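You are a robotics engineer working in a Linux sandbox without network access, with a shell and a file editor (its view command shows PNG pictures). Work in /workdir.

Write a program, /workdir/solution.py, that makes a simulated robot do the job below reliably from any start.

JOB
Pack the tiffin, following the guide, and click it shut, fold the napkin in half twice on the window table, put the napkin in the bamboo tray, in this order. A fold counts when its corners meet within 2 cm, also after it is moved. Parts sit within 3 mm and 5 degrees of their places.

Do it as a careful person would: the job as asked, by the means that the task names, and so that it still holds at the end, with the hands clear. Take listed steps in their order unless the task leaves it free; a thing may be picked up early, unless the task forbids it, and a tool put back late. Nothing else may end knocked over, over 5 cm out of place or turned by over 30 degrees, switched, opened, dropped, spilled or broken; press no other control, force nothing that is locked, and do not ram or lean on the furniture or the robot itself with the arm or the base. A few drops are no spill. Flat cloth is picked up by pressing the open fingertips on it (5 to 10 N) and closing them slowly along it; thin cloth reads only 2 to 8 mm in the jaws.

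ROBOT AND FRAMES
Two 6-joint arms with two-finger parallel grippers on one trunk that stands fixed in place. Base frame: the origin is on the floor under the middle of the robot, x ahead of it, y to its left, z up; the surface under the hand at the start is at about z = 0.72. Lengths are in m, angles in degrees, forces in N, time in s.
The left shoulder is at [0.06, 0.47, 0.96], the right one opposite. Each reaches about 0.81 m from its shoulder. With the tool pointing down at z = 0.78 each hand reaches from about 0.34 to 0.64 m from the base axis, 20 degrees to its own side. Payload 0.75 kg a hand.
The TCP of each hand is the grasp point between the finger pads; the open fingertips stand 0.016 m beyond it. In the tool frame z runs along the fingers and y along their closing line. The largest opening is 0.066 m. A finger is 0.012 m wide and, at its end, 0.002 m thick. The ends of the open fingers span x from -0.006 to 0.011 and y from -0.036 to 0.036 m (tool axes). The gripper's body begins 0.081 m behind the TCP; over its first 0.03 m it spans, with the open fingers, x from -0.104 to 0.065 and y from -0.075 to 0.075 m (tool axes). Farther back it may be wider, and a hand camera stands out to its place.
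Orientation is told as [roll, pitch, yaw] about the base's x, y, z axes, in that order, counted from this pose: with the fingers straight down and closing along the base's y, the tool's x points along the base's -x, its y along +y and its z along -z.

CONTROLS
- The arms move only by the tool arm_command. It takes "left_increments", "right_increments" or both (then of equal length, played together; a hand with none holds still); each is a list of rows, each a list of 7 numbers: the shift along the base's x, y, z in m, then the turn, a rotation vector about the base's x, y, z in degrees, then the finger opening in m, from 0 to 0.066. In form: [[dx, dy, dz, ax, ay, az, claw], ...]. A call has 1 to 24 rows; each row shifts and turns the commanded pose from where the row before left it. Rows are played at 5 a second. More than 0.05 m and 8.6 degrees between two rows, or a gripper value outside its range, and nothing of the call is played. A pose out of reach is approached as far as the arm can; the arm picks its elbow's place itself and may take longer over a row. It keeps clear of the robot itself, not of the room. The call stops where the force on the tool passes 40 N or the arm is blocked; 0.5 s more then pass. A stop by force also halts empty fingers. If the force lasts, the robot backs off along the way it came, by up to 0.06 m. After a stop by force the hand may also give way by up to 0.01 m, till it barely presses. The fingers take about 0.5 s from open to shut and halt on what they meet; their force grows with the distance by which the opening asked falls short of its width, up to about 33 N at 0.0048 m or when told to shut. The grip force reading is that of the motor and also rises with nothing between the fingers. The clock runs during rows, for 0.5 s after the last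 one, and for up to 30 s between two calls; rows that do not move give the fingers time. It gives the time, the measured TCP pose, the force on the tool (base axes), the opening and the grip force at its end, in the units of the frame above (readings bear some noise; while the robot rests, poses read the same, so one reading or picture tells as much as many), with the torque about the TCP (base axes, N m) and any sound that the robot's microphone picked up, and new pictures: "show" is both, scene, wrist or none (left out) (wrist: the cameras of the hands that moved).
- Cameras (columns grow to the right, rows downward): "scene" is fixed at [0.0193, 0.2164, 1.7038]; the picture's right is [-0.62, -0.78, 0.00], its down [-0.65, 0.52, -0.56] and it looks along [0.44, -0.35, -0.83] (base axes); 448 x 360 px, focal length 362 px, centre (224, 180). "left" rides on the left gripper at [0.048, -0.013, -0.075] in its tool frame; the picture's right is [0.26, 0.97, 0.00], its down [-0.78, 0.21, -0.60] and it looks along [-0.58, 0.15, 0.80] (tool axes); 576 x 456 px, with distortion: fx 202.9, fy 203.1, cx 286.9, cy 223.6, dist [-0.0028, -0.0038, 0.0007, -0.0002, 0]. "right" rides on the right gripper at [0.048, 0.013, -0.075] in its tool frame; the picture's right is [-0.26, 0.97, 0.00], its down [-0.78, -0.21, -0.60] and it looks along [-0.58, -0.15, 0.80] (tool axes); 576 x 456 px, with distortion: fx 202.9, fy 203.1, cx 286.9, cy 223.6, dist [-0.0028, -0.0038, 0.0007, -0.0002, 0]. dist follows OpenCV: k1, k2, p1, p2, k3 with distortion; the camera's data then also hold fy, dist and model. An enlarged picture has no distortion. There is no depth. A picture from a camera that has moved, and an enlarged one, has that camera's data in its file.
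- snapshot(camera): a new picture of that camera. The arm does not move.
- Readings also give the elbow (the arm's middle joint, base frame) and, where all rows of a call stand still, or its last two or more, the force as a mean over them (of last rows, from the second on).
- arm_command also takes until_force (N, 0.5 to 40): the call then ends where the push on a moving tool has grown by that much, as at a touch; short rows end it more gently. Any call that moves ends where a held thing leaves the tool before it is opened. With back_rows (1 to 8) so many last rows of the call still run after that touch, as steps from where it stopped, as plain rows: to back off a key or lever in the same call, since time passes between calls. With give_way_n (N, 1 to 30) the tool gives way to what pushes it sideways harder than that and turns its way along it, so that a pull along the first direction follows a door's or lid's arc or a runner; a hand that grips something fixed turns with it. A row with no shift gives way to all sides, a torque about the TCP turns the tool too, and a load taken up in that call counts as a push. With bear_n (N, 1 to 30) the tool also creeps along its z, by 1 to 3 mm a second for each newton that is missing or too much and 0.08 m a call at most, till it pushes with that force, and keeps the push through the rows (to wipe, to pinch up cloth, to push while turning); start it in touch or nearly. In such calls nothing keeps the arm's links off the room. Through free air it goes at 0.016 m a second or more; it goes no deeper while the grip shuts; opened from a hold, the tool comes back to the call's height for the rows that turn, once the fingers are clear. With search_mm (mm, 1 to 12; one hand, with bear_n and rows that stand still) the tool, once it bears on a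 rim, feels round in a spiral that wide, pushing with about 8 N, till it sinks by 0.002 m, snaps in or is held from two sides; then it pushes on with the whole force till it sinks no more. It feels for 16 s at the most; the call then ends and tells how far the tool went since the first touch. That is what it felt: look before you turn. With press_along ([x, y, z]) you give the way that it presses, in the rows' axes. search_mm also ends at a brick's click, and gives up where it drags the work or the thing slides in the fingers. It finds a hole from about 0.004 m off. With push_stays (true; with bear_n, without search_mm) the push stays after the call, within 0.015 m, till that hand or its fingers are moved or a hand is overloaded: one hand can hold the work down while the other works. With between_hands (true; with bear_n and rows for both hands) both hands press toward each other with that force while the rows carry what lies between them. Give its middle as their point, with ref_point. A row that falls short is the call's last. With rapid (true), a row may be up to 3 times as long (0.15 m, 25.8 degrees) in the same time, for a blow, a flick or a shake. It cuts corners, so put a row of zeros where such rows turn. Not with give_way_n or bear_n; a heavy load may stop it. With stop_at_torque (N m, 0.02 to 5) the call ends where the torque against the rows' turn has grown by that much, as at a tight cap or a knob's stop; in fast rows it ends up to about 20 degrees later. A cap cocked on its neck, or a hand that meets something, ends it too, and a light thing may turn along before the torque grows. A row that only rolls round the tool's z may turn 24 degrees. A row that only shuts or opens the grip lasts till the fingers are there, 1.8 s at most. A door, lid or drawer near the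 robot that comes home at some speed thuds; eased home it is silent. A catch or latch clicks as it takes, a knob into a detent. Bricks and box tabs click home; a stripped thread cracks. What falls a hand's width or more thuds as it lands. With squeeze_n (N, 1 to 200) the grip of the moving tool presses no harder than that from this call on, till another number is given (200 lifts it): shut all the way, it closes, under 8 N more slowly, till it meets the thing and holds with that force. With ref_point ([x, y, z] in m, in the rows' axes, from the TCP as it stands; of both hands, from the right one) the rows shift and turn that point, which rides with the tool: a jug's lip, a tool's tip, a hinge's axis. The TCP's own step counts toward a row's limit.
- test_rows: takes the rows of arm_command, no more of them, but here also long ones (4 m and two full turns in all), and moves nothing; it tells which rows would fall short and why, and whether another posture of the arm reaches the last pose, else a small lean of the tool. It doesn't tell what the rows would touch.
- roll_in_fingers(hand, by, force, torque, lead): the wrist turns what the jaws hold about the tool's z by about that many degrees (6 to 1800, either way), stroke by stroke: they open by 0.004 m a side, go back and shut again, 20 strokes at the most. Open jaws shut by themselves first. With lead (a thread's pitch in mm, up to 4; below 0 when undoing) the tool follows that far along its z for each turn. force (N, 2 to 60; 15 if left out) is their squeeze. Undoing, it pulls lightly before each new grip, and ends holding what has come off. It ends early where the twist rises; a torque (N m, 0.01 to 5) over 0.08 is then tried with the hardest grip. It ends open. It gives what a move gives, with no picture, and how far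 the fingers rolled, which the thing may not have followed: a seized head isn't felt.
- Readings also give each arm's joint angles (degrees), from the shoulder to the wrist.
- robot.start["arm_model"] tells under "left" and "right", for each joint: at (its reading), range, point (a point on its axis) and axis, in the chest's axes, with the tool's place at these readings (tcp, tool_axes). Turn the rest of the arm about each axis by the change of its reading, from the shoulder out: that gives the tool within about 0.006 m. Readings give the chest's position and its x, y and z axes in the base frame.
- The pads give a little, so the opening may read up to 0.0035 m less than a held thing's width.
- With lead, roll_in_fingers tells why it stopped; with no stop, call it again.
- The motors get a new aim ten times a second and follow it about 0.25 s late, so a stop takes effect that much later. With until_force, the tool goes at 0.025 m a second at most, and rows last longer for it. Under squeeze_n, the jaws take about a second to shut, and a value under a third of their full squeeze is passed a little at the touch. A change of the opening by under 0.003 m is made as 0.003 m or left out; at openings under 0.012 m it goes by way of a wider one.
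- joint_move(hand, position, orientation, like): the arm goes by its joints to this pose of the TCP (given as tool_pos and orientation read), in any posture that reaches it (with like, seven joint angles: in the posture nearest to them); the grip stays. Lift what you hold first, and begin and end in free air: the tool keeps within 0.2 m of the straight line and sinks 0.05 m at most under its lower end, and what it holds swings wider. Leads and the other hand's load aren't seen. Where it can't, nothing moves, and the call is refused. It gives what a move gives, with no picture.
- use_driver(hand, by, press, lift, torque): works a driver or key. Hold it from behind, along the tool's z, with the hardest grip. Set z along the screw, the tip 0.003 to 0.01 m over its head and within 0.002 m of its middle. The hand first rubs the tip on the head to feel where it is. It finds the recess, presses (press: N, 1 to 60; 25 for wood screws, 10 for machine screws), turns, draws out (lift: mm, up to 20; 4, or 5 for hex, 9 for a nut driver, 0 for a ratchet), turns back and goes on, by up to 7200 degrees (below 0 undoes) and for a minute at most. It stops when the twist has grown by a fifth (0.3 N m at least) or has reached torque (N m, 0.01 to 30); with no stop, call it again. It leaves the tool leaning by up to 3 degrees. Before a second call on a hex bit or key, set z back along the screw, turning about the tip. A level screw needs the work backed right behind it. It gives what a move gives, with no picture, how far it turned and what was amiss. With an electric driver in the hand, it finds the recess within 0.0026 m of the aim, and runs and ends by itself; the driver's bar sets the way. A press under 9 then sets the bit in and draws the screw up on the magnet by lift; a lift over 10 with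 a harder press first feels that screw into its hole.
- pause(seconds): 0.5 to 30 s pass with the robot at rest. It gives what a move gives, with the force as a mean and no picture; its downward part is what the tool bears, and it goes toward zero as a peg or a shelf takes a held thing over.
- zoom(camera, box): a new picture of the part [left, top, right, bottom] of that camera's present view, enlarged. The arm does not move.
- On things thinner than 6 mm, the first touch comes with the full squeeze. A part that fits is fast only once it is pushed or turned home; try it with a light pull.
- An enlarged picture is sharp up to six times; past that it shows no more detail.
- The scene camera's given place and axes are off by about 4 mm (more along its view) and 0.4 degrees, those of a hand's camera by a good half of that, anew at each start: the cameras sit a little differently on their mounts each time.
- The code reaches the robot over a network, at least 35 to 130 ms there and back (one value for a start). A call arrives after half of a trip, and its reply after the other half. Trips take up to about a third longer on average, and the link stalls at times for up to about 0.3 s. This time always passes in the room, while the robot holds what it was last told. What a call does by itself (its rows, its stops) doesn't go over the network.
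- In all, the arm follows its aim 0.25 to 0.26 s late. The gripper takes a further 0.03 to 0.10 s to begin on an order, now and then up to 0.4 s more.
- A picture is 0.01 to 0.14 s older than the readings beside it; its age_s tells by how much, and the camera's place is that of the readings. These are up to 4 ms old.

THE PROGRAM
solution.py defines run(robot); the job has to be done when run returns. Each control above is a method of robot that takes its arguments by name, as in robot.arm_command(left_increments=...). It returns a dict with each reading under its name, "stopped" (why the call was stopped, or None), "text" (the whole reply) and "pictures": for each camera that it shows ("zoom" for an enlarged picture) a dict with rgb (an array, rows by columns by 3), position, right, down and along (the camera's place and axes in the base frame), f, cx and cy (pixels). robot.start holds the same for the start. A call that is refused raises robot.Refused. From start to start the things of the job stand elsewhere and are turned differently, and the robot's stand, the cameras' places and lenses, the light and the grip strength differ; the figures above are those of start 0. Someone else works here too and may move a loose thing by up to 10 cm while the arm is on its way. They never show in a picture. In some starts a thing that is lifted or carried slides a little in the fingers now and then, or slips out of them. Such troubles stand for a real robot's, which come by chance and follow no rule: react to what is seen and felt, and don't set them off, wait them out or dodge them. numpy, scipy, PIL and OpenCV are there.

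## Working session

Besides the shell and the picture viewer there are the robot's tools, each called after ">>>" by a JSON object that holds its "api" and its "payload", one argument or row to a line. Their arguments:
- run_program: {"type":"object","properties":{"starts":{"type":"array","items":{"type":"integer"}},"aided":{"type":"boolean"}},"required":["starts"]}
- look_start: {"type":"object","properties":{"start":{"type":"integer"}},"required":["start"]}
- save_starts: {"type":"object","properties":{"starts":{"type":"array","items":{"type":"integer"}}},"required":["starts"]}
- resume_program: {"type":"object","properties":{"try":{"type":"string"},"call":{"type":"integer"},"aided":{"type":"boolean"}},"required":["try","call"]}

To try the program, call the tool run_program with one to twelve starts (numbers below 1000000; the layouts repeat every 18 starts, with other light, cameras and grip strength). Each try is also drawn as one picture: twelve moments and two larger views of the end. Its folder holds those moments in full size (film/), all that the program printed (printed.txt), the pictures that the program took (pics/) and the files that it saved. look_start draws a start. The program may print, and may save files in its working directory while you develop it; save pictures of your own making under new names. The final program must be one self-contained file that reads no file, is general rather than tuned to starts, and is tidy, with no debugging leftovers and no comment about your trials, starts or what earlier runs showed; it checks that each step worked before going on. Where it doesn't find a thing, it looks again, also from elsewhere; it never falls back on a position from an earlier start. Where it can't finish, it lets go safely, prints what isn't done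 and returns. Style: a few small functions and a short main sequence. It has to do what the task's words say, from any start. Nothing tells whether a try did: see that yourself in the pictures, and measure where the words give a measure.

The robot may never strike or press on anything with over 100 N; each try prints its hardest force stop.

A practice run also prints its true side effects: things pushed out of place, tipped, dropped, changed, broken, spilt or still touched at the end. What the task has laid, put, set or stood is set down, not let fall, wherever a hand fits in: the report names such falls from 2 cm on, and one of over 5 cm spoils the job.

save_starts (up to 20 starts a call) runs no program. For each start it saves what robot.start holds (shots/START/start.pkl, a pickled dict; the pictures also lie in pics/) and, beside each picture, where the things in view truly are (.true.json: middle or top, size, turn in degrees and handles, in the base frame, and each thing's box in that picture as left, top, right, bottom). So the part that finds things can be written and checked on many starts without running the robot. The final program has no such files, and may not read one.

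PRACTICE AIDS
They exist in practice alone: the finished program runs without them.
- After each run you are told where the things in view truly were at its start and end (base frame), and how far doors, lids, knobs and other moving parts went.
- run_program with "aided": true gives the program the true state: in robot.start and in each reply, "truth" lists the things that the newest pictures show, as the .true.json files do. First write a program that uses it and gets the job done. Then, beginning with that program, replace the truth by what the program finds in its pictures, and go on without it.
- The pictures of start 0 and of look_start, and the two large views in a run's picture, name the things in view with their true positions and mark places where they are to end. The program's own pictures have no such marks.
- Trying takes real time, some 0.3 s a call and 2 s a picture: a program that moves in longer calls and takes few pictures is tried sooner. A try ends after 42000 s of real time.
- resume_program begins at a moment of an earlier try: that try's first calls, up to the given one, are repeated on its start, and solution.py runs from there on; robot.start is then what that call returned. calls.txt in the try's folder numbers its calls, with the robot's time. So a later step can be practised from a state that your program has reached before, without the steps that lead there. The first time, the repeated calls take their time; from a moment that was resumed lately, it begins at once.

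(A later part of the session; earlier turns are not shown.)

View /workdir/runs/153_start10/film.png

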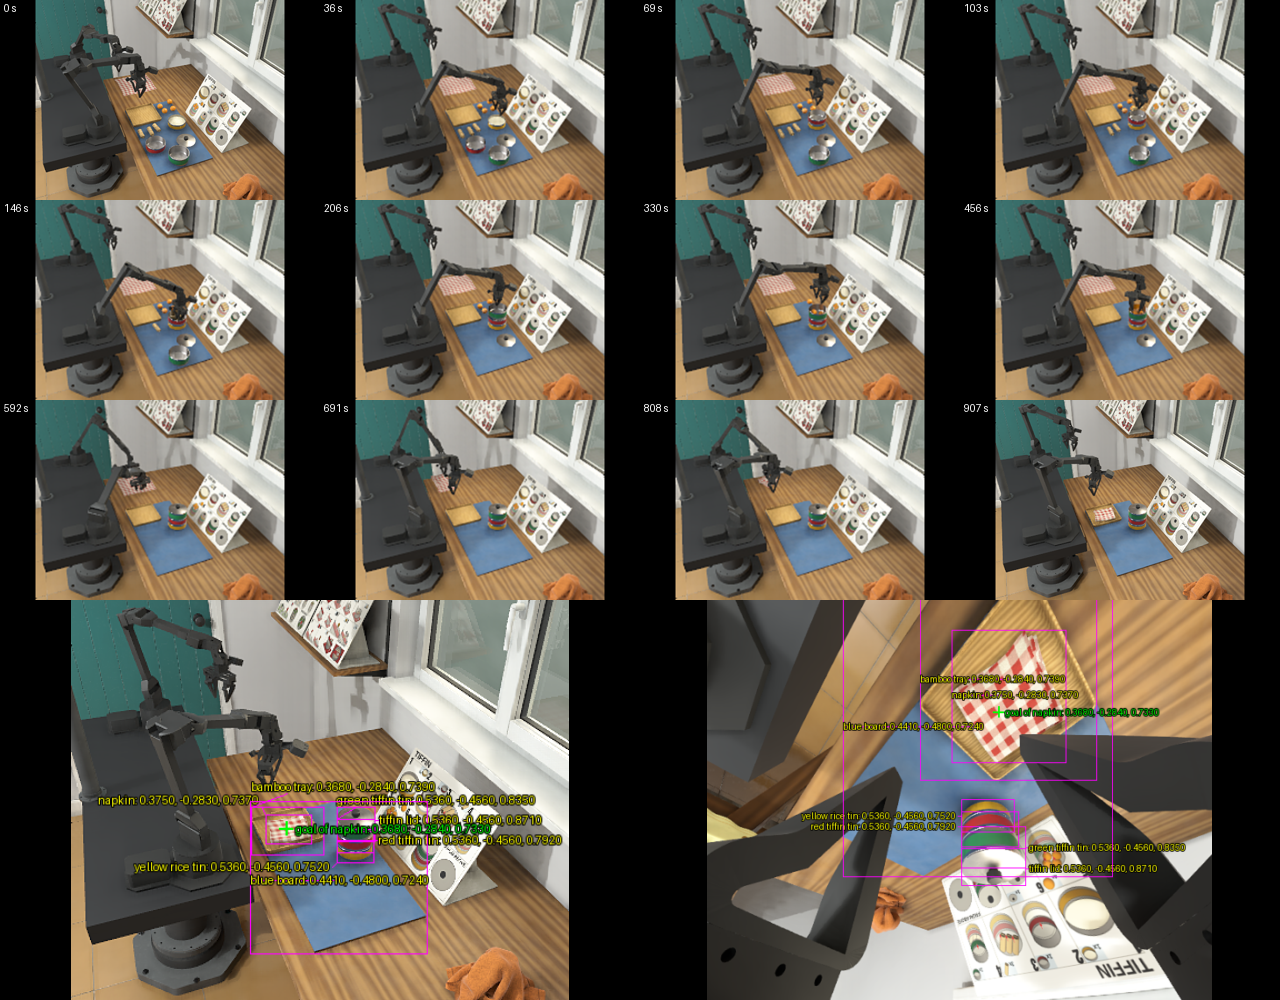

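```bash
cd /workdir; grep -h -B1 TIFFIN runs/153_*/printed.txt | cut -c1-330
```

```text
re snap 16 ro ro ro gr snap 23 la <green tin 0.19 moved 1> <laddoo 0.78 moved 96> la la <green tin 0.29 moved 1> la la la la li snap 23 
TIFFIN t=726 Y[579,-414] re[0,0,40] ro[-1,24]y1 ro[-3,-25]y0 ro[-2,0]y0 gr[0,0,83] la[-20,19] la[18,-18] la[-19,-19] la[16,19] li[0,0,119]
--
re snap 23 ro ro ro gr snap 23 la <green tin 0.26 moved 1> la la <laddoo 0.91 moved 57> la la li snap 16 
TIFFIN t=562 Y[536,-456] re[0,0,40] ro[-1,24]y-1 ro[-2,-24]y0 ro[-2,1]y-2 gr[0,0,83] la[-19,21] la[17,-19] la[-21,-18] la[18,18] li[0,0,119]
--
gr snap 23 la la la <green tin 0.25 moved 2> la la la la la la li snap 23 
TIFFIN t=850 Y[580,-414] re[0,0,40] ro[-2,22]y1 ro[-2,-24]y2 ro[-1,-1]y2 gr[0,0,83] la[-21,-18]t113 la[22,-17] la[-19,20] la[18,21] li[0,0,119]
--
re snap 16 ro ro ro gr snap 23 la la la la la la li snap 23 
TIFFIN t=610 Y[529,-467] re[0,0,40] ro[-1,25]y0 ro[-1,-22]y0 ro[-3,1]y0 gr[0,0,83] la[-19,20] la[18,-14] la[-20,-17] la[18,23] li[0,0,119]
--
<yellow tin 0.74 moved 29> re snap 23 ro ro ro <roti 0.26 moved 1> gr snap 23 la la la la la la la li snap 16 
TIFFIN t=721 Y[566,-448] re[0,0,40] ro[0,22]y0 ro[-4,-24]y0 ro[-2,-1]y0 gr[0,0,83] la[19,21] la[17,-17] la[-22,-18]t157 la[-18,19] li[0,0,119]
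--
re snap 16 ro ro ro gr snap 23 la <laddoo 0.99 moved 9> la la la la la li snap 16 
TIFFIN t=609 Y[527,-473] re[0,0,40] ro[-1,23]y-3 ro[0,-24]y0 ro[-3,0]y-3 gr[0,0,83] la[-19,19] la[15,-16]t36 la[-21,-17] la[18,21] li[0,0,119]
```

```bash
cd /workdir && cp src/60_tiffin.py old/60_tiffin_A.py && python3 - <<'E'
s=open('src/60_tiffin.py').read()
s=s.replace("TIN_GRIP = Grip(0.055, -0.024, (0.024, 0.014), (0.001, 0.008), 200, 0, (0.01, 0.01, 0.002,","TIN_GRIP = Grip(0.0545, -0.024, (0.024, 0.014), (0.001, 0.008), 200, 0, (0.01, 0.002, 0.002,")
s=s.replace("""            self.pos = (seen.pos - view.tcp) @ view.tool
""","""            self.pos[::2] = ((seen.pos - view.tcp) @ view.tool)[::2]          # across, the jaws hold it in place
""")
s=s.replace('''def set_down(bench, goal, rot, clear, opening, drop=-0.002, shake=0.0):
    """Lower the held thing from so far above its goal, shake it into its seat, open the fingers and draw them out."""''','''def set_down(bench, goal, rot, clear, opening, drop=-0.002, shifts=()):
    """Lower the held thing from so far above its goal, by way of some shifts; open the fingers and draw them out."""''')
s=s.replace("""    if drop < 0.003:
        arm.move(pos + drop * UP, rot, step=0.003)
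    if shake:
        arm.follow([(pos + drop * UP + shift, rot) for shift in [*ring(shake, 0, 10), shake * heading(0), 0, 0]])
""","""    if shifts:
        arm.follow([(pos + shift, rot) for shift in shifts])
    if drop < 0.003:
        arm.move(pos + drop * UP, rot, step=0.003)
""")
s=s.replace("""LADDOO_SLOTS = [(0.0195 * x, 0.0195 * y, 0.001) for x, y in ((1, -1), (-1, 1), (1, 1), (-1, -1))]
""","""LADDOO_SLOTS = [(0.0195 * x, 0.0195 * y, 0.001) for x, y in ((1, -1), (-1, 1), (1, 1), (-1, -1))]
SPIRAL = [*ring(0.0028, 0.003, 10), *ring(0.005, 0.0025, 16), *ring(0.003, 0.001, 10), 0]     # a tier's foot finds the rim
""")
s=s.replace('''    """Set a tin or the lid on the top tin and press it home."""
    hold = fetch(bench, tier, seat(tier, base), base)
''','''    """Set a tin or the lid on the top tin and press it home; one that lies askew there is taken off first."""
    askew, known = not bench.hold and gap(tier.pos, base.pos) < 0.05, base.pos
    hold = fetch(bench, tier, seat(tier, base), base)
''')
s=s.replace("""    if not bench.confirm(base, hold.measure()):
        put_aside(bench)
        recover(bench, base)
        return False
""","""    if askew or not bench.confirm(base, hold.measure()):
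        put_aside(bench)
        inspect(bench, base)
        return False
    if gap(base.pos, known) < 0.004:
        base.pos = (base.pos + known) / 2
""")
s=s.replace("hold.grip.openings[-1], shake=0.003)","hold.grip.openings[-1], shifts=SPIRAL)")
s=s.replace("if gap(tier.pos, base.pos) > 0.006 or not","if gap(tier.pos, base.pos) > 0.02 or not")
open('src/60_tiffin.py','w').write(s)
s=open('t_tif.py').read()
s=s.replace("""        if tag=='down': p('dn',mm(R.pos-a[1]))
""","""        if tag=='down': p('dn',mm(R.pos-a[1]))
        if tag=='over':
            d.look(); o=nearest(d,Thing(a[0].thing.kind,a[1])); e=(np.array(o['centre'])-d.true('yellow tin')[0]['centre'])@turn(D(d.true('blue board')[0]['yaw']+90)*UP); p('over',mm(e[:2],1))
""")
s=s.replace("""d.look(); p(tag,report(d,['laddoo']),'|')""","""d.look(); o=nearest(d,Thing('laddoo',R.tip)); e=(np.array(o['centre'])-d.true('yellow tin')[0]['centre'])@turn(D(d.true('blue board')[0]['yaw']+90)*UP); p(mm(e),'t%d'%o['tilt'])""")
open('t_tif.py','w').write(s)
s=open('src/60_tiffin.py').read()
s=s.replace("""    arm.move(pos + clear * UP, rot, step=0.012, within=0.001)
""","""    arm.move(pos + clear * UP, rot, step=0.012, within=0.001)
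    DEBUG("over", hold, goal)
""")
open('src/60_tiffin.py','w').write(s)
E
cat t_common.py t_tif.py t22.py > t.py; ./build.sh t.py
```

```text
(no output)
```

>>> {"api": "run_program", "payload": {
  "starts": [4,9,0,13],
  "aided": true
}}

```text
start 4: the program ran to its end; ended at 601 s after 547 calls; force stops 0; side effects: none; picture: runs/156_start4/film.png
truly, at the start (base frame, m): yellow rice tin middle [0.528, -0.429, 0.752], turned -90.0 degrees; roti roll middle [0.309, -0.409, 0.739], turned 97.0 degrees; roti roll middle [0.431, -0.532, 0.739], turned -172.0 degrees; roti roll middle [0.412, -0.43, 0.739], turned 0.0 degrees; laddoo sweet middle [0.498, -0.219, 0.747], turned -90.0 degrees; laddoo sweet middle [0.498, -0.294, 0.747], turned -90.0 degrees; laddoo sweet middle [0.593, -0.217, 0.747], turned 163.0 degrees; laddoo sweet middle [0.593, -0.297, 0.747], turned -177.0 degrees; red tiffin tin middle [0.333, -0.567, 0.752], turned -90.0 degrees; green tiffin tin middle [0.419, -0.693, 0.755], turned -90.0 degrees; tiffin lid middle [0.518, -0.579, 0.744], turned -90.0 degrees; napkin middle [0.361, 0.124, 0.72], its own corners [[0.215, 0.247, 0.721], [0.236, -0.013, 0.721], [0.498, 0.005, 0.721], [0.477, 0.264, 0.722]], 100% lying open; window table top [0.605, -0.45, 0.72], turned -90.0 degrees; tray top [0.364, -0.257, 0.733], turned -90.0 degrees; bamboo tray middle [0.364, -0.257, 0.739], turned -90.0 degrees; blue board middle [0.433, -0.455, 0.724], turned -90.0 degrees
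truly, at the end (base frame, m): yellow rice tin middle [0.523, -0.421, 0.752], turned -81.0 degrees; roti roll middle [0.516, -0.397, 0.783], turned 101.0 degrees; roti roll middle [0.528, -0.442, 0.783], turned -81.0 degrees; laddoo sweet middle [0.538, -0.398, 0.831], turned -106.0 degrees; red tiffin tin middle [0.523, -0.421, 0.792], turned -75.0 degrees; green tiffin tin middle [0.523, -0.421, 0.835], turned -79.0 degrees; tiffin lid middle [0.523, -0.421, 0.871], turned -98.0 degrees; napkin middle [0.361, 0.124, 0.72], its own corners [[0.215, 0.247, 0.721], [0.236, -0.013, 0.721], [0.498, 0.005, 0.721], [0.477, 0.264, 0.722]], 100% lying open; window table top [0.605, -0.45, 0.72], turned -90.0 degrees; tray top [0.364, -0.257, 0.733], turned -90.0 degrees; blue board middle [0.433, -0.455, 0.724], turned -90.0 degrees; bamboo tray middle [0.364, -0.257, 0.739], turned -90.0 degrees
stock err 6
seen Y[528,-429] ye[0,0,0]
red tin y0 l0 t=46 held [0,-54,-24] 0.1 t3 held [0,-54,-24] 0.1 t3 over [0.0,0.0] dn [-1,0,-1] seen Y[529,-430] re[0,0,41]
snap 16 roti y7 l0 t=108 held [2,0,-1] 0.5 t4 over [-1.0,24.0] dn [-2,0,0] seen [-3, 23] Y[530,-429] ro[-3,24]y1
roti y89 l0 t=145 held [0,0,0] 0.7 t4 over [-2.0,-23.0] dn [0,0,1] seen [0, -24] Y[531,-430] ro[-4,24]y1 ro[-1,-24]y0
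roti y-82 l0 t=186 held [-1,0,-1] 0.4 t0 over [-1.0,0.0] dn [0,0,11] <roti 0.23 moved 2> seen [-1, -2] Y[531,-430] ro[-4,24]y1 ro[-2,0]y0 ro[-1,-24]y0
green tin y-17 l0 t=224 held [-1,-54,-22] 0.9 t1 held [-2,-54,-22] 0.9 t0 over [-1.0,1.0] dn [0,0,-3] seen Y[529,-430] gr[1,1,84]
snap 23 laddoo y-38 l22 t=285 held [-1,0,-2] 0.9 t7 over [19.0,-22.0] dn [0,-1,4] [20,-21,84] t8 [18,-19,79] t0 seen [19, -19] Y[530,-429] la[18,-19]
laddoo y32 l16 t=327 held [-3,0,1] 0.7 t4 over [-19.0,17.0] dn [0,0,1] [-20,18,81] t4 [-20,17,79] t0 seen [-19, 17] Y[530,-429] la[-20,17] la[18,-19]
laddoo y-17 l17 t=380 held [1,0,-1] 0.8 t3 over [18.0,18.0] dn [0,-1,2] [18,18,82] t3 [17,18,79] t0 <green tin 0.36 moved 2> seen [20, 17] Y[530,-429] la[-20,17] la[18,-19] la[17,18]
laddoo y6 l17 t=418 held [2,0,-2] 1.0 t4 over [-20.0,-18.0] dn [-1,0,3] [-21,-19,82] t3 [-21,-18,79] t2 <green tin 0.40 moved 2> seen [-18, -19] Y[529,-430] la[-20,18] la[18,-19] la[-21,-18]t2 la[17,18]
lid y-17 l0 t=460 held [0,0,11] 0.8 t2 <green tin 0.52 moved 3> held [0,0,11] 0.8 t2 over [-3.0,4.0] dn [0,2,0] <lid 0.48 moved 0> seen Y[523,-423] li[3,-3,121]t7
<lid 0.51 moved 0> lid y0 l0 t=515 over [-38.0,-181.0] dn [0,-1,2] seen Y[524,-423] gr[0,0,83]
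lid y-21 l0 t=558 held [0,0,10] 0.8 t0 <green tin 0.50 moved 2> held [0,0,10] 0.8 t0 over [-1.0,2.0] dn [0,1,-2] seen Y[523,-421] li[0,1,120]
snap 23 END Y[523,-421] re[0,0,40] ro[-7,24]y11 ro[5,-21]y9 gr[0,0,83] la[15,23] li[0,0,119]

start 9: the program ran to its end; ended at 666 s after 595 calls; force stops 0; side effects: none; picture: runs/156_start9/film.png
truly, at the start (base frame, m): yellow rice tin middle [0.588, -0.419, 0.752], turned 166.0 degrees; roti roll middle [0.339, -0.383, 0.739], turned 4.0 degrees; roti roll middle [0.42, -0.393, 0.739], turned -10.0 degrees; roti roll middle [0.466, -0.408, 0.739], turned 0.0 degrees; laddoo sweet middle [0.704, -0.14, 0.736], turned 84.0 degrees; laddoo sweet middle [0.553, -0.273, 0.747], turned -90.0 degrees; laddoo sweet middle [0.622, -0.199, 0.747], turned -90.0 degrees; laddoo sweet middle [0.64, -0.269, 0.747], turned -55.0 degrees; red tiffin tin middle [0.385, -0.544, 0.752], turned -90.0 degrees; green tiffin tin middle [0.47, -0.671, 0.755], turned -90.0 degrees; tiffin lid middle [0.57, -0.559, 0.744], turned -90.0 degrees; napkin middle [0.445, 0.154, 0.72], its own corners [[0.348, 0.318, 0.721], [0.282, 0.067, 0.721], [0.536, -0.003, 0.721], [0.601, 0.249, 0.722]], 100% lying open; tray top [0.419, -0.235, 0.733], turned -90.0 degrees; bamboo tray middle [0.419, -0.235, 0.739], turned -90.0 degrees; blue board middle [0.486, -0.433, 0.724], turned -90.0 degrees
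truly, at the end (base frame, m): yellow rice tin middle [0.591, -0.416, 0.752], turned 171.0 degrees; roti roll middle [0.59, -0.392, 0.783], turned -88.0 degrees; roti roll middle [0.593, -0.439, 0.783], turned -89.0 degrees; roti roll middle [0.592, -0.416, 0.783], turned -88.0 degrees; laddoo sweet middle [0.706, -0.155, 0.706], turned 82.0 degrees; laddoo sweet middle [0.604, -0.44, 0.831], turned -156.0 degrees; laddoo sweet middle [0.611, -0.398, 0.831], turned -63.0 degrees; laddoo sweet middle [0.565, -0.4, 0.832], turned 95.0 degrees; red tiffin tin middle [0.591, -0.416, 0.792], turned -86.0 degrees; green tiffin tin middle [0.591, -0.416, 0.835], turned -89.0 degrees; tiffin lid middle [0.57, -0.559, 0.744], turned -90.0 degrees; napkin middle [0.445, 0.154, 0.72], its own corners [[0.348, 0.318, 0.721], [0.282, 0.067, 0.721], [0.536, -0.003, 0.721], [0.601, 0.249, 0.722]], 100% lying open; tray top [0.42, -0.235, 0.733], turned -90.0 degrees; bamboo tray middle [0.42, -0.235, 0.739], turned -90.0 degrees; blue board middle [0.486, -0.433, 0.724], turned -90.0 degrees; tiffin guide middle [0.795, -0.444, 0.853], turned -87.0 degrees
stock err 3
seen Y[588,-419] ye[0,0,0]
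red tin y0 l0 t=44 held [-2,-54,-21] 0.9 t1 held [-2,-54,-20] 0.8 t1 over [1.0,0.0] dn [0,1,-2] seen Y[589,-418] re[0,0,41]
snap 16 roti y92 l0 t=104 held [0,0,-1] 0.5 t5 over [0.0,24.0] dn [0,0,0] seen [1, 23] Y[590,-417] ro[-1,23]y0
roti y79 l0 t=144 held [2,0,-1] 0.5 t4 over [0.0,-22.0] dn [0,0,1] seen [1, -24] Y[590,-418] ro[0,23]y0 ro[0,-23]y0
roti y89 l0 t=185 held [-2,0,-1] 0.3 t0 over [0.0,0.0] dn [1,0,11] <roti 0.27 moved 1> seen [2, 0] Y[590,-418] ro[-1,24]y0 ro[0,-23]y0 ro[1,0]y0
green tin y-19 l0 t=225 held [-3,-54,-22] 1.0 t1 held [-2,-54,-22] 0.9 t1 over [0.0,-1.0] dn [-1,2,-3] seen Y[591,-416] gr[0,0,84]
snap 23 <laddoo 0.90 moved 82> laddoo y16 l17 t=300 held [0,0,1] 0.8 t2 <green tin 0.37 moved 1> over [18.0,-19.0] dn [0,-1,2] [20,-18,83] t2 [19,-18,79] t0 seen [20, -18] Y[591,-416] la[19,-18]
laddoo y0 l17 t=352 held [-2,0,-3] 1.0 t1 over [-18.0,20.0] dn [-1,-2,1] [-19,17,81] t1 [-19,17,79] t0 seen [-17, 17] Y[591,-416] la[19,-18] la[-19,17]
laddoo y135 l15 t=405 held [-1,0,-4] 1.0 t0 over [-17.0,18.0] dn [0,0,4] [-17,19,84] t0 [-17,19,79] t0 seen [-16, 19] Y[591,-416] la[19,-18] la[-17,19]
<laddoo 0.48 moved 1> laddoo y129 l15 t=454 held [0,0,0] 1.0 t5 over [-17.0,21.0] dn [0,1,2] [-17,20,82] t5 [-16,22,79] t0 seen [-15, 21] Y[591,-416] la[19,-18] la[-16,22]
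laddoo y22 l17 t=503 held [-5,0,-3] 0.6 t2 over [19.0,18.0] dn [-3,-3,-1] [16,15,79] t1 [16,15,79] t0 seen [17, 15] Y[591,-416] la[13,-24] la[16,15] la[-26,16]t36
laddoo y41 l15 t=542 held [-1,0,0] 0.8 t0 over [18.0,17.0] dn [0,-1,2] [19,17,82] t0 [19,17,79] t0 seen [19, 16] Y[591,-416] la[13,-24] la[19,17] la[-26,16]t36
laddoo y39 l15 t=581 held [0,0,0] 0.7 t0 over [18.0,18.0] dn [1,0,3] [20,17,84] t0 [20,18,79] t0 seen [20, 17] Y[591,-416] la[13,-24] la[20,18] la[-26,16]t36
laddoo y32 l51 t=623   !! t=627.4 ['stopped in row 5 (right hand): the held thing left the tool; the commanded pose is now the measured one']
laddoo: stopped in row 5 (right hand): the held thing left the tool; the commanded pose is now the measured one; trying again
TROUBLE the laddoo is not to be found

start 0: the program ran to its end; ended at 945 s after 811 calls; force stops 0; side effects: none; picture: runs/156_start0/film.png
truly, at the start (base frame, m): yellow rice tin middle [0.53, -0.465, 0.752], turned -90.0 degrees; roti roll middle [0.294, -0.465, 0.739], turned 0.0 degrees; roti roll middle [0.437, -0.562, 0.739], turned -176.0 degrees; roti roll middle [0.414, -0.465, 0.739], turned 0.0 degrees; laddoo sweet middle [0.496, -0.31, 0.747], turned 172.0 degrees; laddoo sweet middle [0.563, -0.206, 0.747], turned -82.0 degrees; laddoo sweet middle [0.587, -0.339, 0.747], turned 156.0 degrees; red tiffin tin middle [0.335, -0.602, 0.752], turned -90.0 degrees; green tiffin tin middle [0.42, -0.728, 0.755], turned -90.0 degrees; tiffin lid middle [0.52, -0.615, 0.744], turned -90.0 degrees; napkin middle [0.421, 0.065, 0.72], its own corners [[0.334, 0.235, 0.721], [0.253, -0.012, 0.721], [0.502, -0.097, 0.721], [0.582, 0.15, 0.722]], 100% lying open; window table top [0.605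, -0.45, 0.72], turned -90.0 degrees; tray top [0.367, -0.292, 0.733], turned -90.0 degrees; blue board middle [0.435, -0.49, 0.724], turned -90.0 degrees; bamboo tray middle [0.367, -0.292, 0.739], turned -90.0 degrees
truly, at the end (base frame, m): yellow rice tin middle [0.523, -0.458, 0.752], turned -68.0 degrees; roti roll middle [0.531, -0.478, 0.783], turned -72.0 degrees; red tiffin tin middle [0.523, -0.458, 0.792], turned -70.0 degrees; green tiffin tin middle [0.523, -0.458, 0.835], turned -75.0 degrees; tiffin lid middle [0.523, -0.458, 0.871], turned -93.0 degrees; napkin middle [0.421, 0.065, 0.72], its own corners [[0.334, 0.235, 0.721], [0.253, -0.012, 0.721], [0.502, -0.097, 0.721], [0.582, 0.15, 0.722]], 100% lying open; window table top [0.605, -0.45, 0.72], turned -90.0 degrees; tray top [0.367, -0.292, 0.733], turned -90.0 degrees; blue board middle [0.435, -0.49, 0.724], turned -90.0 degrees; bamboo tray middle [0.367, -0.292, 0.739], turned -90.0 degrees
-1.0,24.0] dn [0,0,2] seen [0, 24] Y[530,-463] ro[-1,24]y1
roti y89 l0 t=145 held [1,0,0] 0.8 t4 over [-1.0,-23.0] dn [1,-1,1] seen [-1, -24] Y[530,-464] ro[-1,25]y1 ro[-1,-23]y0
roti y-87 l0 t=187 held [-1,0,-1] 0.7 t0 over [-1.0,1.0] dn [1,0,13] <roti 0.27 moved 1> seen [1, 1] Y[530,-464] ro[-1,25]y1 ro[0,1]y0 ro[-1,-23]y0
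green tin y-18 l0 t=229 held [-3,-54,-22] 0.9 t0 held [-2,-54,-22] 0.8 t0 over [1.0,2.0] dn [0,0,-3] seen Y[529,-464] gr[0,0,84]
snap 23 laddoo y27 l17 t=295 held [-1,0,-1] 0.8 t3 <green tin 0.37 moved 1> over [19.0,-17.0] dn [0,-1,2] [19,-19,82] t3 [19,-18,79] t0 seen [19, -19] Y[529,-464] la[19,-18]
laddoo y24 l17 t=343 held [1,0,-1] 1.0 t3 over [-18.0,20.0] dn [1,-1,3] [-18,20,83] t3 [-17,19,79] t0 seen [-16, 19] Y[529,-464] la[-17,19] la[19,-18]
laddoo y129 l14 t=400 held [-2,0,-1] 1.0 t0 over [-17.0,19.0] dn [0,-1,4] [-18,18,83] t2 [-18,17,79] t0 seen [-17, 17] Y[529,-464] la[-18,17] la[19,-18]
laddoo y134 l14 t=447 held [-1,0,0] 1.0 t1 over [-18.0,20.0] dn [0,1,0] [-18,19,80] t1 [-18,20,79] t0 seen [-17, 19] Y[529,-464] la[-18,20] la[19,-18]
laddoo y-86 l22 t=497 held [-2,0,-2] 0.9 t7 over [21.0,18.0] dn [0,0,3] [21,20,82] t9 [20,17,79] t1 <green tin 0.33 moved 2> seen [21, 17] Y[529,-464] la[-20,19] la[19,-20] la[20,17]t1
laddoo y38 l14 t=558 held [-1,0,-1] 0.9 t0 over [19.0,18.0] dn [0,1,3] [20,19,82] t0 [20,19,79] t0 <green tin 0.42 moved 2> seen [23, 19] Y[529,-464] la[-21,19] la[17,-21] la[20,19]
laddoo y38 l15 t=596 held [-1,0,-1] 0.8 t1 over [19.0,18.0] dn [2,0,3] [21,19,82] t1 [21,19,79] t0 <green tin 0.46 moved 1> seen [23, 18] Y[529,-464] la[-21,19] la[17,-21] la[21,19]
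laddoo y20 l17 t=640 held [-1,0,-1] 1.0 t3 over [-20.0,-20.0] dn [0,0,3] [-19,-19,82] t3 [-18,-19,79] t0 seen [-17, -19] Y[529,-464] la[-21,20] la[18,-20] la[-18,-19] la[21,19]
lid y-17 l0 t=686 held [1,0,9] 0.8 t0 held [1,0,9] 0.9 t0 over [0.0,1.0] dn [1,0,1] <lid 0.54 moved 3> seen Y[524,-462] li[6,0,122]t7
lid y-5 l0 t=751 over [-67.0,-176.0] dn [1,0,0] seen Y[525,-462] gr[0,0,83]
lid y-11 l0 t=794 held [0,0,10] 0.8 t3 held [0,0,10] 0.9 t3 over [0.0,1.0] dn [0,0,0] <lid 0.47 moved 3> seen Y[522,-458] li[4,-3,121]t8
<lid 0.48 moved 1> <lid 0.50 moved 0> lid y2 l0 t=856 over [-37.0,-180.0] dn [0,-1,1] seen Y[523,-459] gr[0,0,83]
lid y-8 l0 t=901 held [0,0,8] 0.8 t0 held [0,0,8] 0.9 t0 over [-2.0,2.0] dn [0,0,0] seen Y[522,-458] li[0,0,120]
snap 16 END Y[523,-458] re[0,0,40] ro[8,-20]y18 gr[0,0,83] la[-23,20] la[24,-11] la[-13,-17] la[14,25] li[0,0,119]

start 13: the program ran to its end; ended at 692 s after 641 calls; force stops 0; side effects: none; picture: runs/156_start13/film.png
truly, at the start (base frame, m): yellow rice tin middle [0.53, -0.465, 0.752], turned -90.0 degrees; roti roll middle [0.294, -0.465, 0.739], turned 0.0 degrees; roti roll middle [0.354, -0.465, 0.739], turned 0.0 degrees; roti roll middle [0.398, -0.461, 0.739], turned -180.0 degrees; laddoo sweet middle [0.577, -0.2, 0.747], turned -72.0 degrees; laddoo sweet middle [0.501, -0.33, 0.747], turned -90.0 degrees; laddoo sweet middle [0.569, -0.255, 0.747], turned -90.0 degrees; laddoo sweet middle [0.566, -0.317, 0.747], turned 123.0 degrees; red tiffin tin middle [0.335, -0.602, 0.752], turned -90.0 degrees; green tiffin tin middle [0.42, -0.728, 0.755], turned -90.0 degrees; tiffin lid middle [0.52, -0.615, 0.744], turned -90.0 degrees; napkin middle [0.478, 0.127, 0.72], its own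 corners [[0.337, 0.256, 0.721], [0.347, -0.004, 0.721], [0.609, 0.002, 0.721], [0.6, 0.262, 0.722]], 100% lying open; window table top [0.605, -0.45, 0.72], turned -90.0 degrees; tray top [0.367, -0.292, 0.733], turned -90.0 degrees; bamboo tray middle [0.367, -0.292, 0.739], turned -90.0 degrees; blue board middle [0.435, -0.49, 0.724], turned -90.0 degrees
truly, at the end (base frame, m): yellow rice tin middle [0.525, -0.459, 0.752], turned -82.0 degrees; laddoo sweet middle [0.506, -0.474, 0.831], turned 123.0 degrees; laddoo sweet middle [0.503, -0.438, 0.831], turned -92.0 degrees; red tiffin tin middle [0.525, -0.459, 0.792], turned -82.0 degrees; green tiffin tin middle [0.525, -0.459, 0.835], turned -84.0 degrees; tiffin lid middle [0.525, -0.459, 0.871], turned -92.0 degrees; napkin middle [0.478, 0.127, 0.72], its own corners [[0.337, 0.256, 0.721], [0.347, -0.004, 0.721], [0.609, 0.002, 0.721], [0.6, 0.262, 0.722]], 100% lying open; window table top [0.605, -0.45, 0.72], turned -90.0 degrees; tray top [0.367, -0.292, 0.733], turned -90.0 degrees; blue board middle [0.435, -0.49, 0.724], turned -90.0 degrees; bamboo tray middle [0.367, -0.292, 0.739], turned -90.0 degrees
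stock err 14
seen Y[530,-465] ye[0,0,0]
red tin y-17 l0 t=52 held [-2,-54,-22] 0.9 t1 held [-2,-54,-22] 0.8 t1 over [-1.0,0.0] dn [-1,1,-2] seen Y[529,-464] re[0,0,41]
snap 16 roti y89 l0 t=112 held [1,0,-1] 0.4 t4 over [0.0,23.0] dn [1,0,1] seen [1, 23] Y[529,-464] ro[0,23]y0
roti y90 l0 t=148 held [0,0,-2] 0.8 t4 over [-1.0,-25.0] dn [1,-1,1] seen [0, -25] Y[529,-465] ro[1,23]y0 ro[0,-25]y0
roti y90 l0 t=190 held [0,0,-4] 0.3 t0 over [0.0,1.0] dn [-1,0,14] <roti 0.28 moved 1> seen [-1, 0] Y[529,-465] ro[1,23]y0 ro[0,-25]y0 ro[-1,0]y0
green tin y-17 l0 t=229 held [-2,-54,-22] 0.9 t1 held [-2,-54,-21] 0.9 t0 over [1.0,-1.0] dn [-1,1,-2] seen Y[528,-464] gr[0,0,84]
snap 23 laddoo y21 l5 t=295 held [-1,0,-1] 0.9 t16 over [14.0,-16.0] dn [0,0,1] [14,-16,82] t16 [19,-20,79] t0 seen [21, -20] Y[528,-464] la[19,-20]
laddoo y-6 l17 t=338 held [-1,0,-1] 0.8 t2 over [-20.0,18.0] dn [-1,0,2] [-20,18,83] t2 [-20,17,79] t0 seen [-19, 17] Y[528,-464] la[19,-20] la[-20,17]
<laddoo 0.04 moved 9> laddoo y17 l17 t=410 held [0,0,0] 0.9 t2 over [18.0,19.0] dn [1,0,3] [19,19,83] t2 [19,18,79] t0 seen [20, 18] Y[528,-464] la[19,-20] la[19,18] la[-20,17]
<laddoo 0.99 moved 13> laddoo y26 l17 t=462 held [2,0,1] 1.0 t3 over [-19.0,-19.0] dn [1,0,2] [-18,-19,82] t3 [-18,-19,79] t1 seen [-16, -19] Y[528,-464] la[-18,-19]t1 la[19,-20] la[19,18] la[-20,18]
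laddoo y-130 l14 t=517 held [-2,0,0] 1.0 t1 over [-18.0,-18.0] dn [-1,1,2] [-19,-17,82] t1 [-19,-18,79] t4 seen [-17, -18] Y[528,-464] la[-19,-18]t4 la[20,-18] la[19,18] la[-20,18]
lid y-17 l0 t=554 held [0,0,8] 0.8 t0 held [0,0,9] 0.8 t0 over [-1.0,1.0] dn [2,0,-1] <lid 0.36 moved 5> seen Y[526,-463] li[3,0,121]t5
<lid 0.46 moved 1> lid y4 l0 t=611 over [-40.0,-177.0] dn [1,0,0] seen Y[527,-463] gr[0,0,83]
lid y-16 l0 t=652 held [0,0,10] 0.8 t0 held [0,0,10] 0.8 t0 over [-1.0,2.0] dn [0,2,-1] seen Y[525,-459] li[0,0,120]
snap 16 END Y[525,-459] re[0,0,40] ro[-3,25]y6 ro[2,-20]y6 ro[-2,2]y6 gr[0,0,83] la[-19,-15] la[-22,21] li[0,0,119]
```

```bash
cd /workdir; tail -22 runs/156_start9/calls.txt | cut -c1-260; ls runs/156_start9/pics | tail -14; cat an14.py off.py | head -70
```

```text
574 633.8 s arm_command
575 634.6 s arm_command
576 635.4 s arm_command
577 635.5 s snapshot
578 638.1 s arm_command
579 638.9 s arm_command
580 639.7 s arm_command
581 640.5 s arm_command
582 640.6 s snapshot
583 645.7 s arm_command
584 645.8 s snapshot
585 649.0 s arm_command
586 649.1 s snapshot
587 652.3 s arm_command
588 652.6 s snapshot
589 655.6 s arm_command
590 655.7 s snapshot
591 661.2 s arm_command
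592 662.2 s arm_command
593 662.2 s snapshot
594 665.5 s arm_command
595 665.6 s snapshot
632_right.json
632_right.png
634_right.json
634_right.png
636_right.json
636_right.png
638_right.json
638_right.png
640_right.json
640_right.png
643_right.json
643_right.png
645_right.json
645_right.png
import pickle,numpy as np,runpy,sys,cv2
G=runpy.run_path('lib.py'); globals().update({k:v for k,v in G.items() if not k.startswith('__')}); D=np.radians
np.set_printoptions(suppress=True,precision=1)
import re
def load(run):
    st=pickle.load(open('runs/%s/state.pkl'%run,'rb'))
    class Rb: start=dict(pickle.load(open('shots/10/start.pkl','rb')),arm_model=st['model'])
    A={s:Arm(Rb,s) for s in('left','right')}
    for s in A: A[s].offsets,A[s].mount=st[s[0].upper()]
    def view(e):
        arm=A[e['side']]; arm.q,arm.width=e['q'],e['width']; return View(e['pic'],arm),arm
    return st['log'],view
def cs(e): return np.array([o for o in e['truth'] if o['name']=='napkin'][0]['own_corners'])
def rect(v,p,s,t,marks=(),tag=''):
    way=SECOND_WAY; ahead=heading(way); out=heading(way+np.pi/2)
    S,T=np.arange(*s,.0005),np.arange(*t,.0005); grid=at(p,TABLE_Z+.001)+S[None,:,None]*ahead+T[:,None,None]*out
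    im=np.ascontiguousarray(sample(v.rgb,v.project(grid))[...,::-1].clip(0,255).astype(np.uint8))
    for m,c in marks: cv2.drawMarker(im,(int(((m-p)@ahead-s[0])*2000),int(((m-p)@out-t[0])*2000)),c,markerSize=10)
    cv2.putText(im,tag,(3,14),0,.45,(255,0,0),1); return im
if __name__=='__main__':
  a,b,c=[],[],[]; ahead=heading(SECOND_WAY); out=heading(SECOND_WAY+np.pi/2); B=np.array([ahead,out])
  for run in sys.argv[1:]:
    log,view=load(run); i=[k for k,e in enumerate(log) if e['tag']=='raised'][0]; j=[k for k,e in enumerate(log) if e['tag']=='set'][0]
    v,arm=view(log[i-1]); end=at(arm.tip-.035*ahead,TABLE_Z)
    def h(t):
        try: return round(1e3*hem(v,end+t*out,-ahead))
        except Mishap: return None
    a.append(rect(v,end,(-.04,.075),(-.04,.06),[(end,(255,0,0))],run[-7:]))
    far=np.r_[eval(re.search(r'far (\[.*?\])',open('runs/%s/printed.txt'%run).read())[1]),720]/1e3
    v,arm=view(log[j-1]); c1=cs(log[j-1]); k=c1[:,2].argsort()[:2]; b.append(rect(v,far,(-.07,.045),(-.08,.03),[(far,(255,0,0))]))
    v,arm=view(log[j]); c.append(rect(v,far,(-.07,.045),(-.08,.03),[(far,(255,0,0)),(at(arm.tip,.72),(0,255,0))]))
    print(run,[h(t) for t in(.01,.018,.026,.034,.042)],'looks',j-i-1,'moved',B@(cs(log[j])[k]-c1[k]).mean(0)*1e3,'tip',B@(arm.tip-far)*1e3)
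  cv2.imwrite('v/a.png',np.vstack([np.hstack(x) for x in(a,b,c)]))
import pickle, numpy as np, cv2
exec(open('lib.py').read()); exec(open('t_common.py').read())
from mont import mont
class FakeRobot:
    def __init__(s,start): s.start=start
def load(f,start=0):
    st=pickle.load(open(f,'rb')); s0=pickle.load(open(f'shots/{start%18}/start.pkl','rb')); s0['arm_model']=st['model']
    d=Dev(FakeRobot(s0),f); d.views=[]
    for e in st['log']:
        A=d.R if e['side']=='right' else d.L; A.q=e['q']; A.width=e['width']; v=View(e['pic'],A); v.tag=e['tag']; v.truth=e['truth']; d.views.append(v)
    return d
def draw(v,pts,col=(0,255,0),im=None,r=2):
    im=np.uint8(np.clip(v.rgb,0,255)).copy() if im is None else im
    for p in v.project(np.array(pts,float).reshape(-1,3)):
        if abs(p).max()<2000: cv2.circle(im,tuple(np.int32(p*16)),r*16,col,1,cv2.LINE_AA,4)
    return im
def ortho(v,c,half,z=0.721,cell=0.0005,pts=()):
    P=Plan(c[:2],half,cell); im,seen=P.lay(v,v.rgb,z); im=np.uint8(np.clip(im,0,255)).copy()
    for p in pts:
        u=(np.array(p[:2])-P.xy[0,0])/cell; cv2.drawMarker(im,(int(round(u[1])),int(round(u[0]))),(0,255,0),cv2.MARKER_CROSS,9,1)
    return im[::-1,::-1].copy()
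def showcloth(v,c,half=.16,pts=()):
    C=Cloth([v],c,half); im=ortho(v,c,half,z=.722,cell=.001)[::-1,::-1].copy()
    im[~C.mask]//=2
    for p in C.rim: u=np.int32(np.round((p-C.plan.xy[0,0])/.001)); im[u[0],u[1]]=(0,255,255)
    for p in pts:
        if p is not None: u=(p[:2]-C.plan.xy[0,0])/.001; cv2.circle(im,(int(round(u[1])),int(round(u[0]))),3,(0,0,255),-1)
    return im[::-1,::-1].copy()
```

```bash
cd /workdir && cat build.sh; sed -n 555,574p runs/156_start9/calls.txt | tr '\n' ';'; cat > an24.py <<'E'
from off import *
d=load('runs/156_start9/state.pkl',9)
ims=[]
for v in d.views[-11:-5]:
    print([(o['centre'],o['tilt']) for o in v.truth if o['name']=='laddoo sweet' and o['centre'][1]>-.25], (v.tcp*1e3).round())
    ims.append(cv2.resize(np.uint8(v.rgb[...,::-1]),(432,342)))
cv2.imwrite('v/a.png',np.vstack([np.hstack(ims[:3]),np.hstack(ims[3:])]))
E
python3 an24.py
```

```text
#!/bin/bash
# usage: build.sh [tail]   (default: src/90_main.py)
cd /workdir; cat src/[1-8]*.py > lib.py; cat lib.py ${1:-src/90_main.py} > solution.py; python3 -m py_compile solution.py
555 612.6 s arm_command;556 613.5 s arm_command;557 614.3 s arm_command;558 614.3 s snapshot;559 615.4 s arm_command;560 615.5 s snapshot;561 616.6 s arm_command;562 617.8 s arm_command;563 618.6 s arm_command;564 619.6 s arm_command;565 620.5 s arm_command;566 621.4 s arm_command;567 623.4 s arm_command;568 624.8 s arm_command;569 627.4 s arm_command;570 628.4 s arm_command;571 629.4 s arm_command;572 630.7 s arm_command;573 633.0 s arm_command;574 633.8 s arm_command;[([0.704, -0.14, 0.736], 157)] [ 608. -415.  935.]
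[([0.704, -0.14, 0.736], 157)] [ 678. -167.  819.]
[([0.704, -0.14, 0.736], 157)] [ 695. -154.  773.]
[([0.706, -0.155, 0.706], 180)] [ 614. -196.  979.]
[([0.706, -0.155, 0.706], 180)] [ 609. -191.  980.]
[([0.706, -0.155, 0.706], 180)] [ 515. -267.  990.]
```

View /workdir/v/a.png

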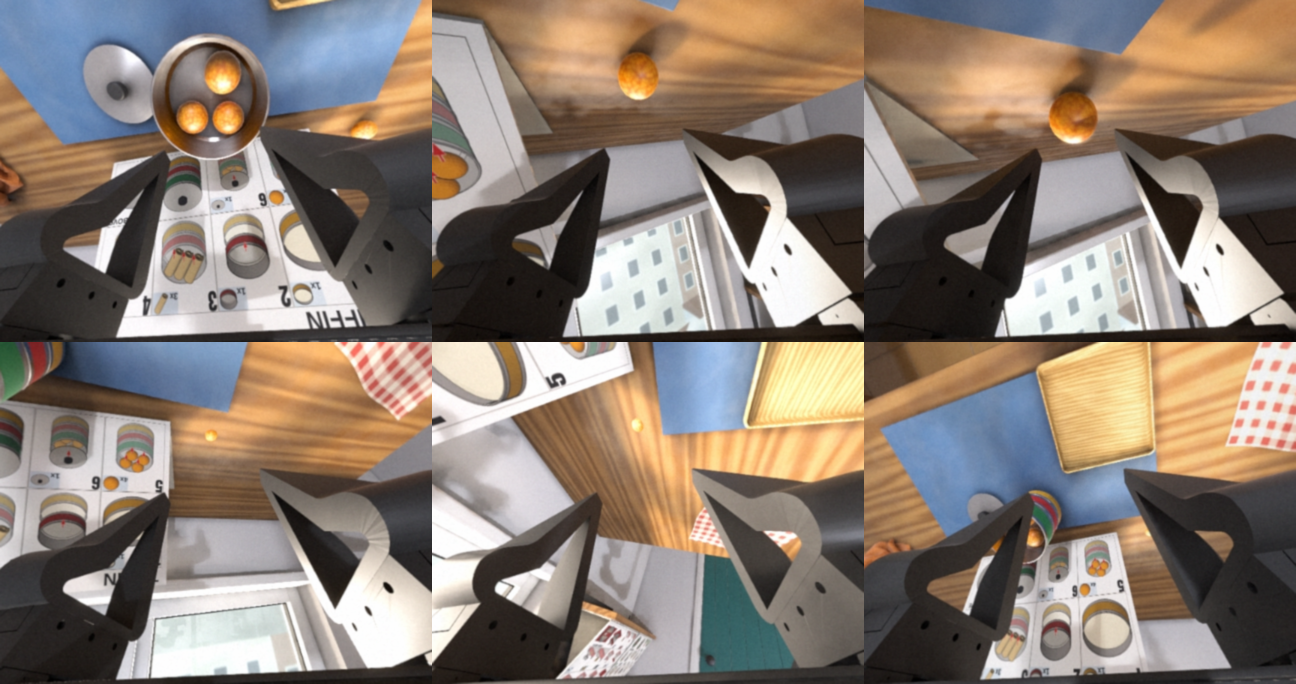

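```bash
cd /workdir && cat > an25.py <<'E'
from off import *
import sys
def green(v): 
    g=[o for o in v.truth if o['name']=='green tiffin tin']; return g[0] if g and abs(g[0]['centre'][2]-.835)<.002 else None
def views(run):
    d=load('runs/%s/state.pkl'%run,int(run.split('start')[1])); out=[]
    for v in d.views:
        g=green(v); lid=[o for o in v.truth if o['name']=='tiffin lid']
        if g and not (lid and gap(lid[0]['centre'],g['centre'])<.05): out.append((v,d.thing(g)))
    return d,out
if __name__=='__main__':
  ims=[]
  for run in ['156_start4','156_start0','156_start13']:
    d,vs=views(run)
    over=[(v,t) for v,t in vs if gap(v.tcp,t.pos)<.015 and v.width>.06]; side=[(v,t) for v,t in vs if .014<v.width<.028]
    for v,t in (over[4],side[0]):
        f=Thing(t.kind,t.pos).fit([v],reach=.003); print(run,((f.pos-t.pos)*1e3).round(1),f.support)
        im=ortho(v,t.pos,.07,z=t.pos[2],cell=.00033,pts=t.pos+ring(.056,0,12)); ims.append(im[...,::-1])
  cv2.imwrite('v/a.png',np.vstack([np.hstack(ims[0::2]),np.hstack(ims[1::2])]))
E
python3 an25.py
```

```text
156_start4 [-1.  1. -0.] 0.543859649122807
156_start4 [-0.8  1.1  0. ] 0.5833333333333334
156_start0 [0.2 0.1 0.3] 0.7017543859649122
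156_start0 [0.2 0.7 0. ] 0.5333333333333333
156_start13 [-0.6  0.9  0.2] 0.603448275862069
156_start13 [-0.6  1.6  0.2] 0.5166666666666667
```

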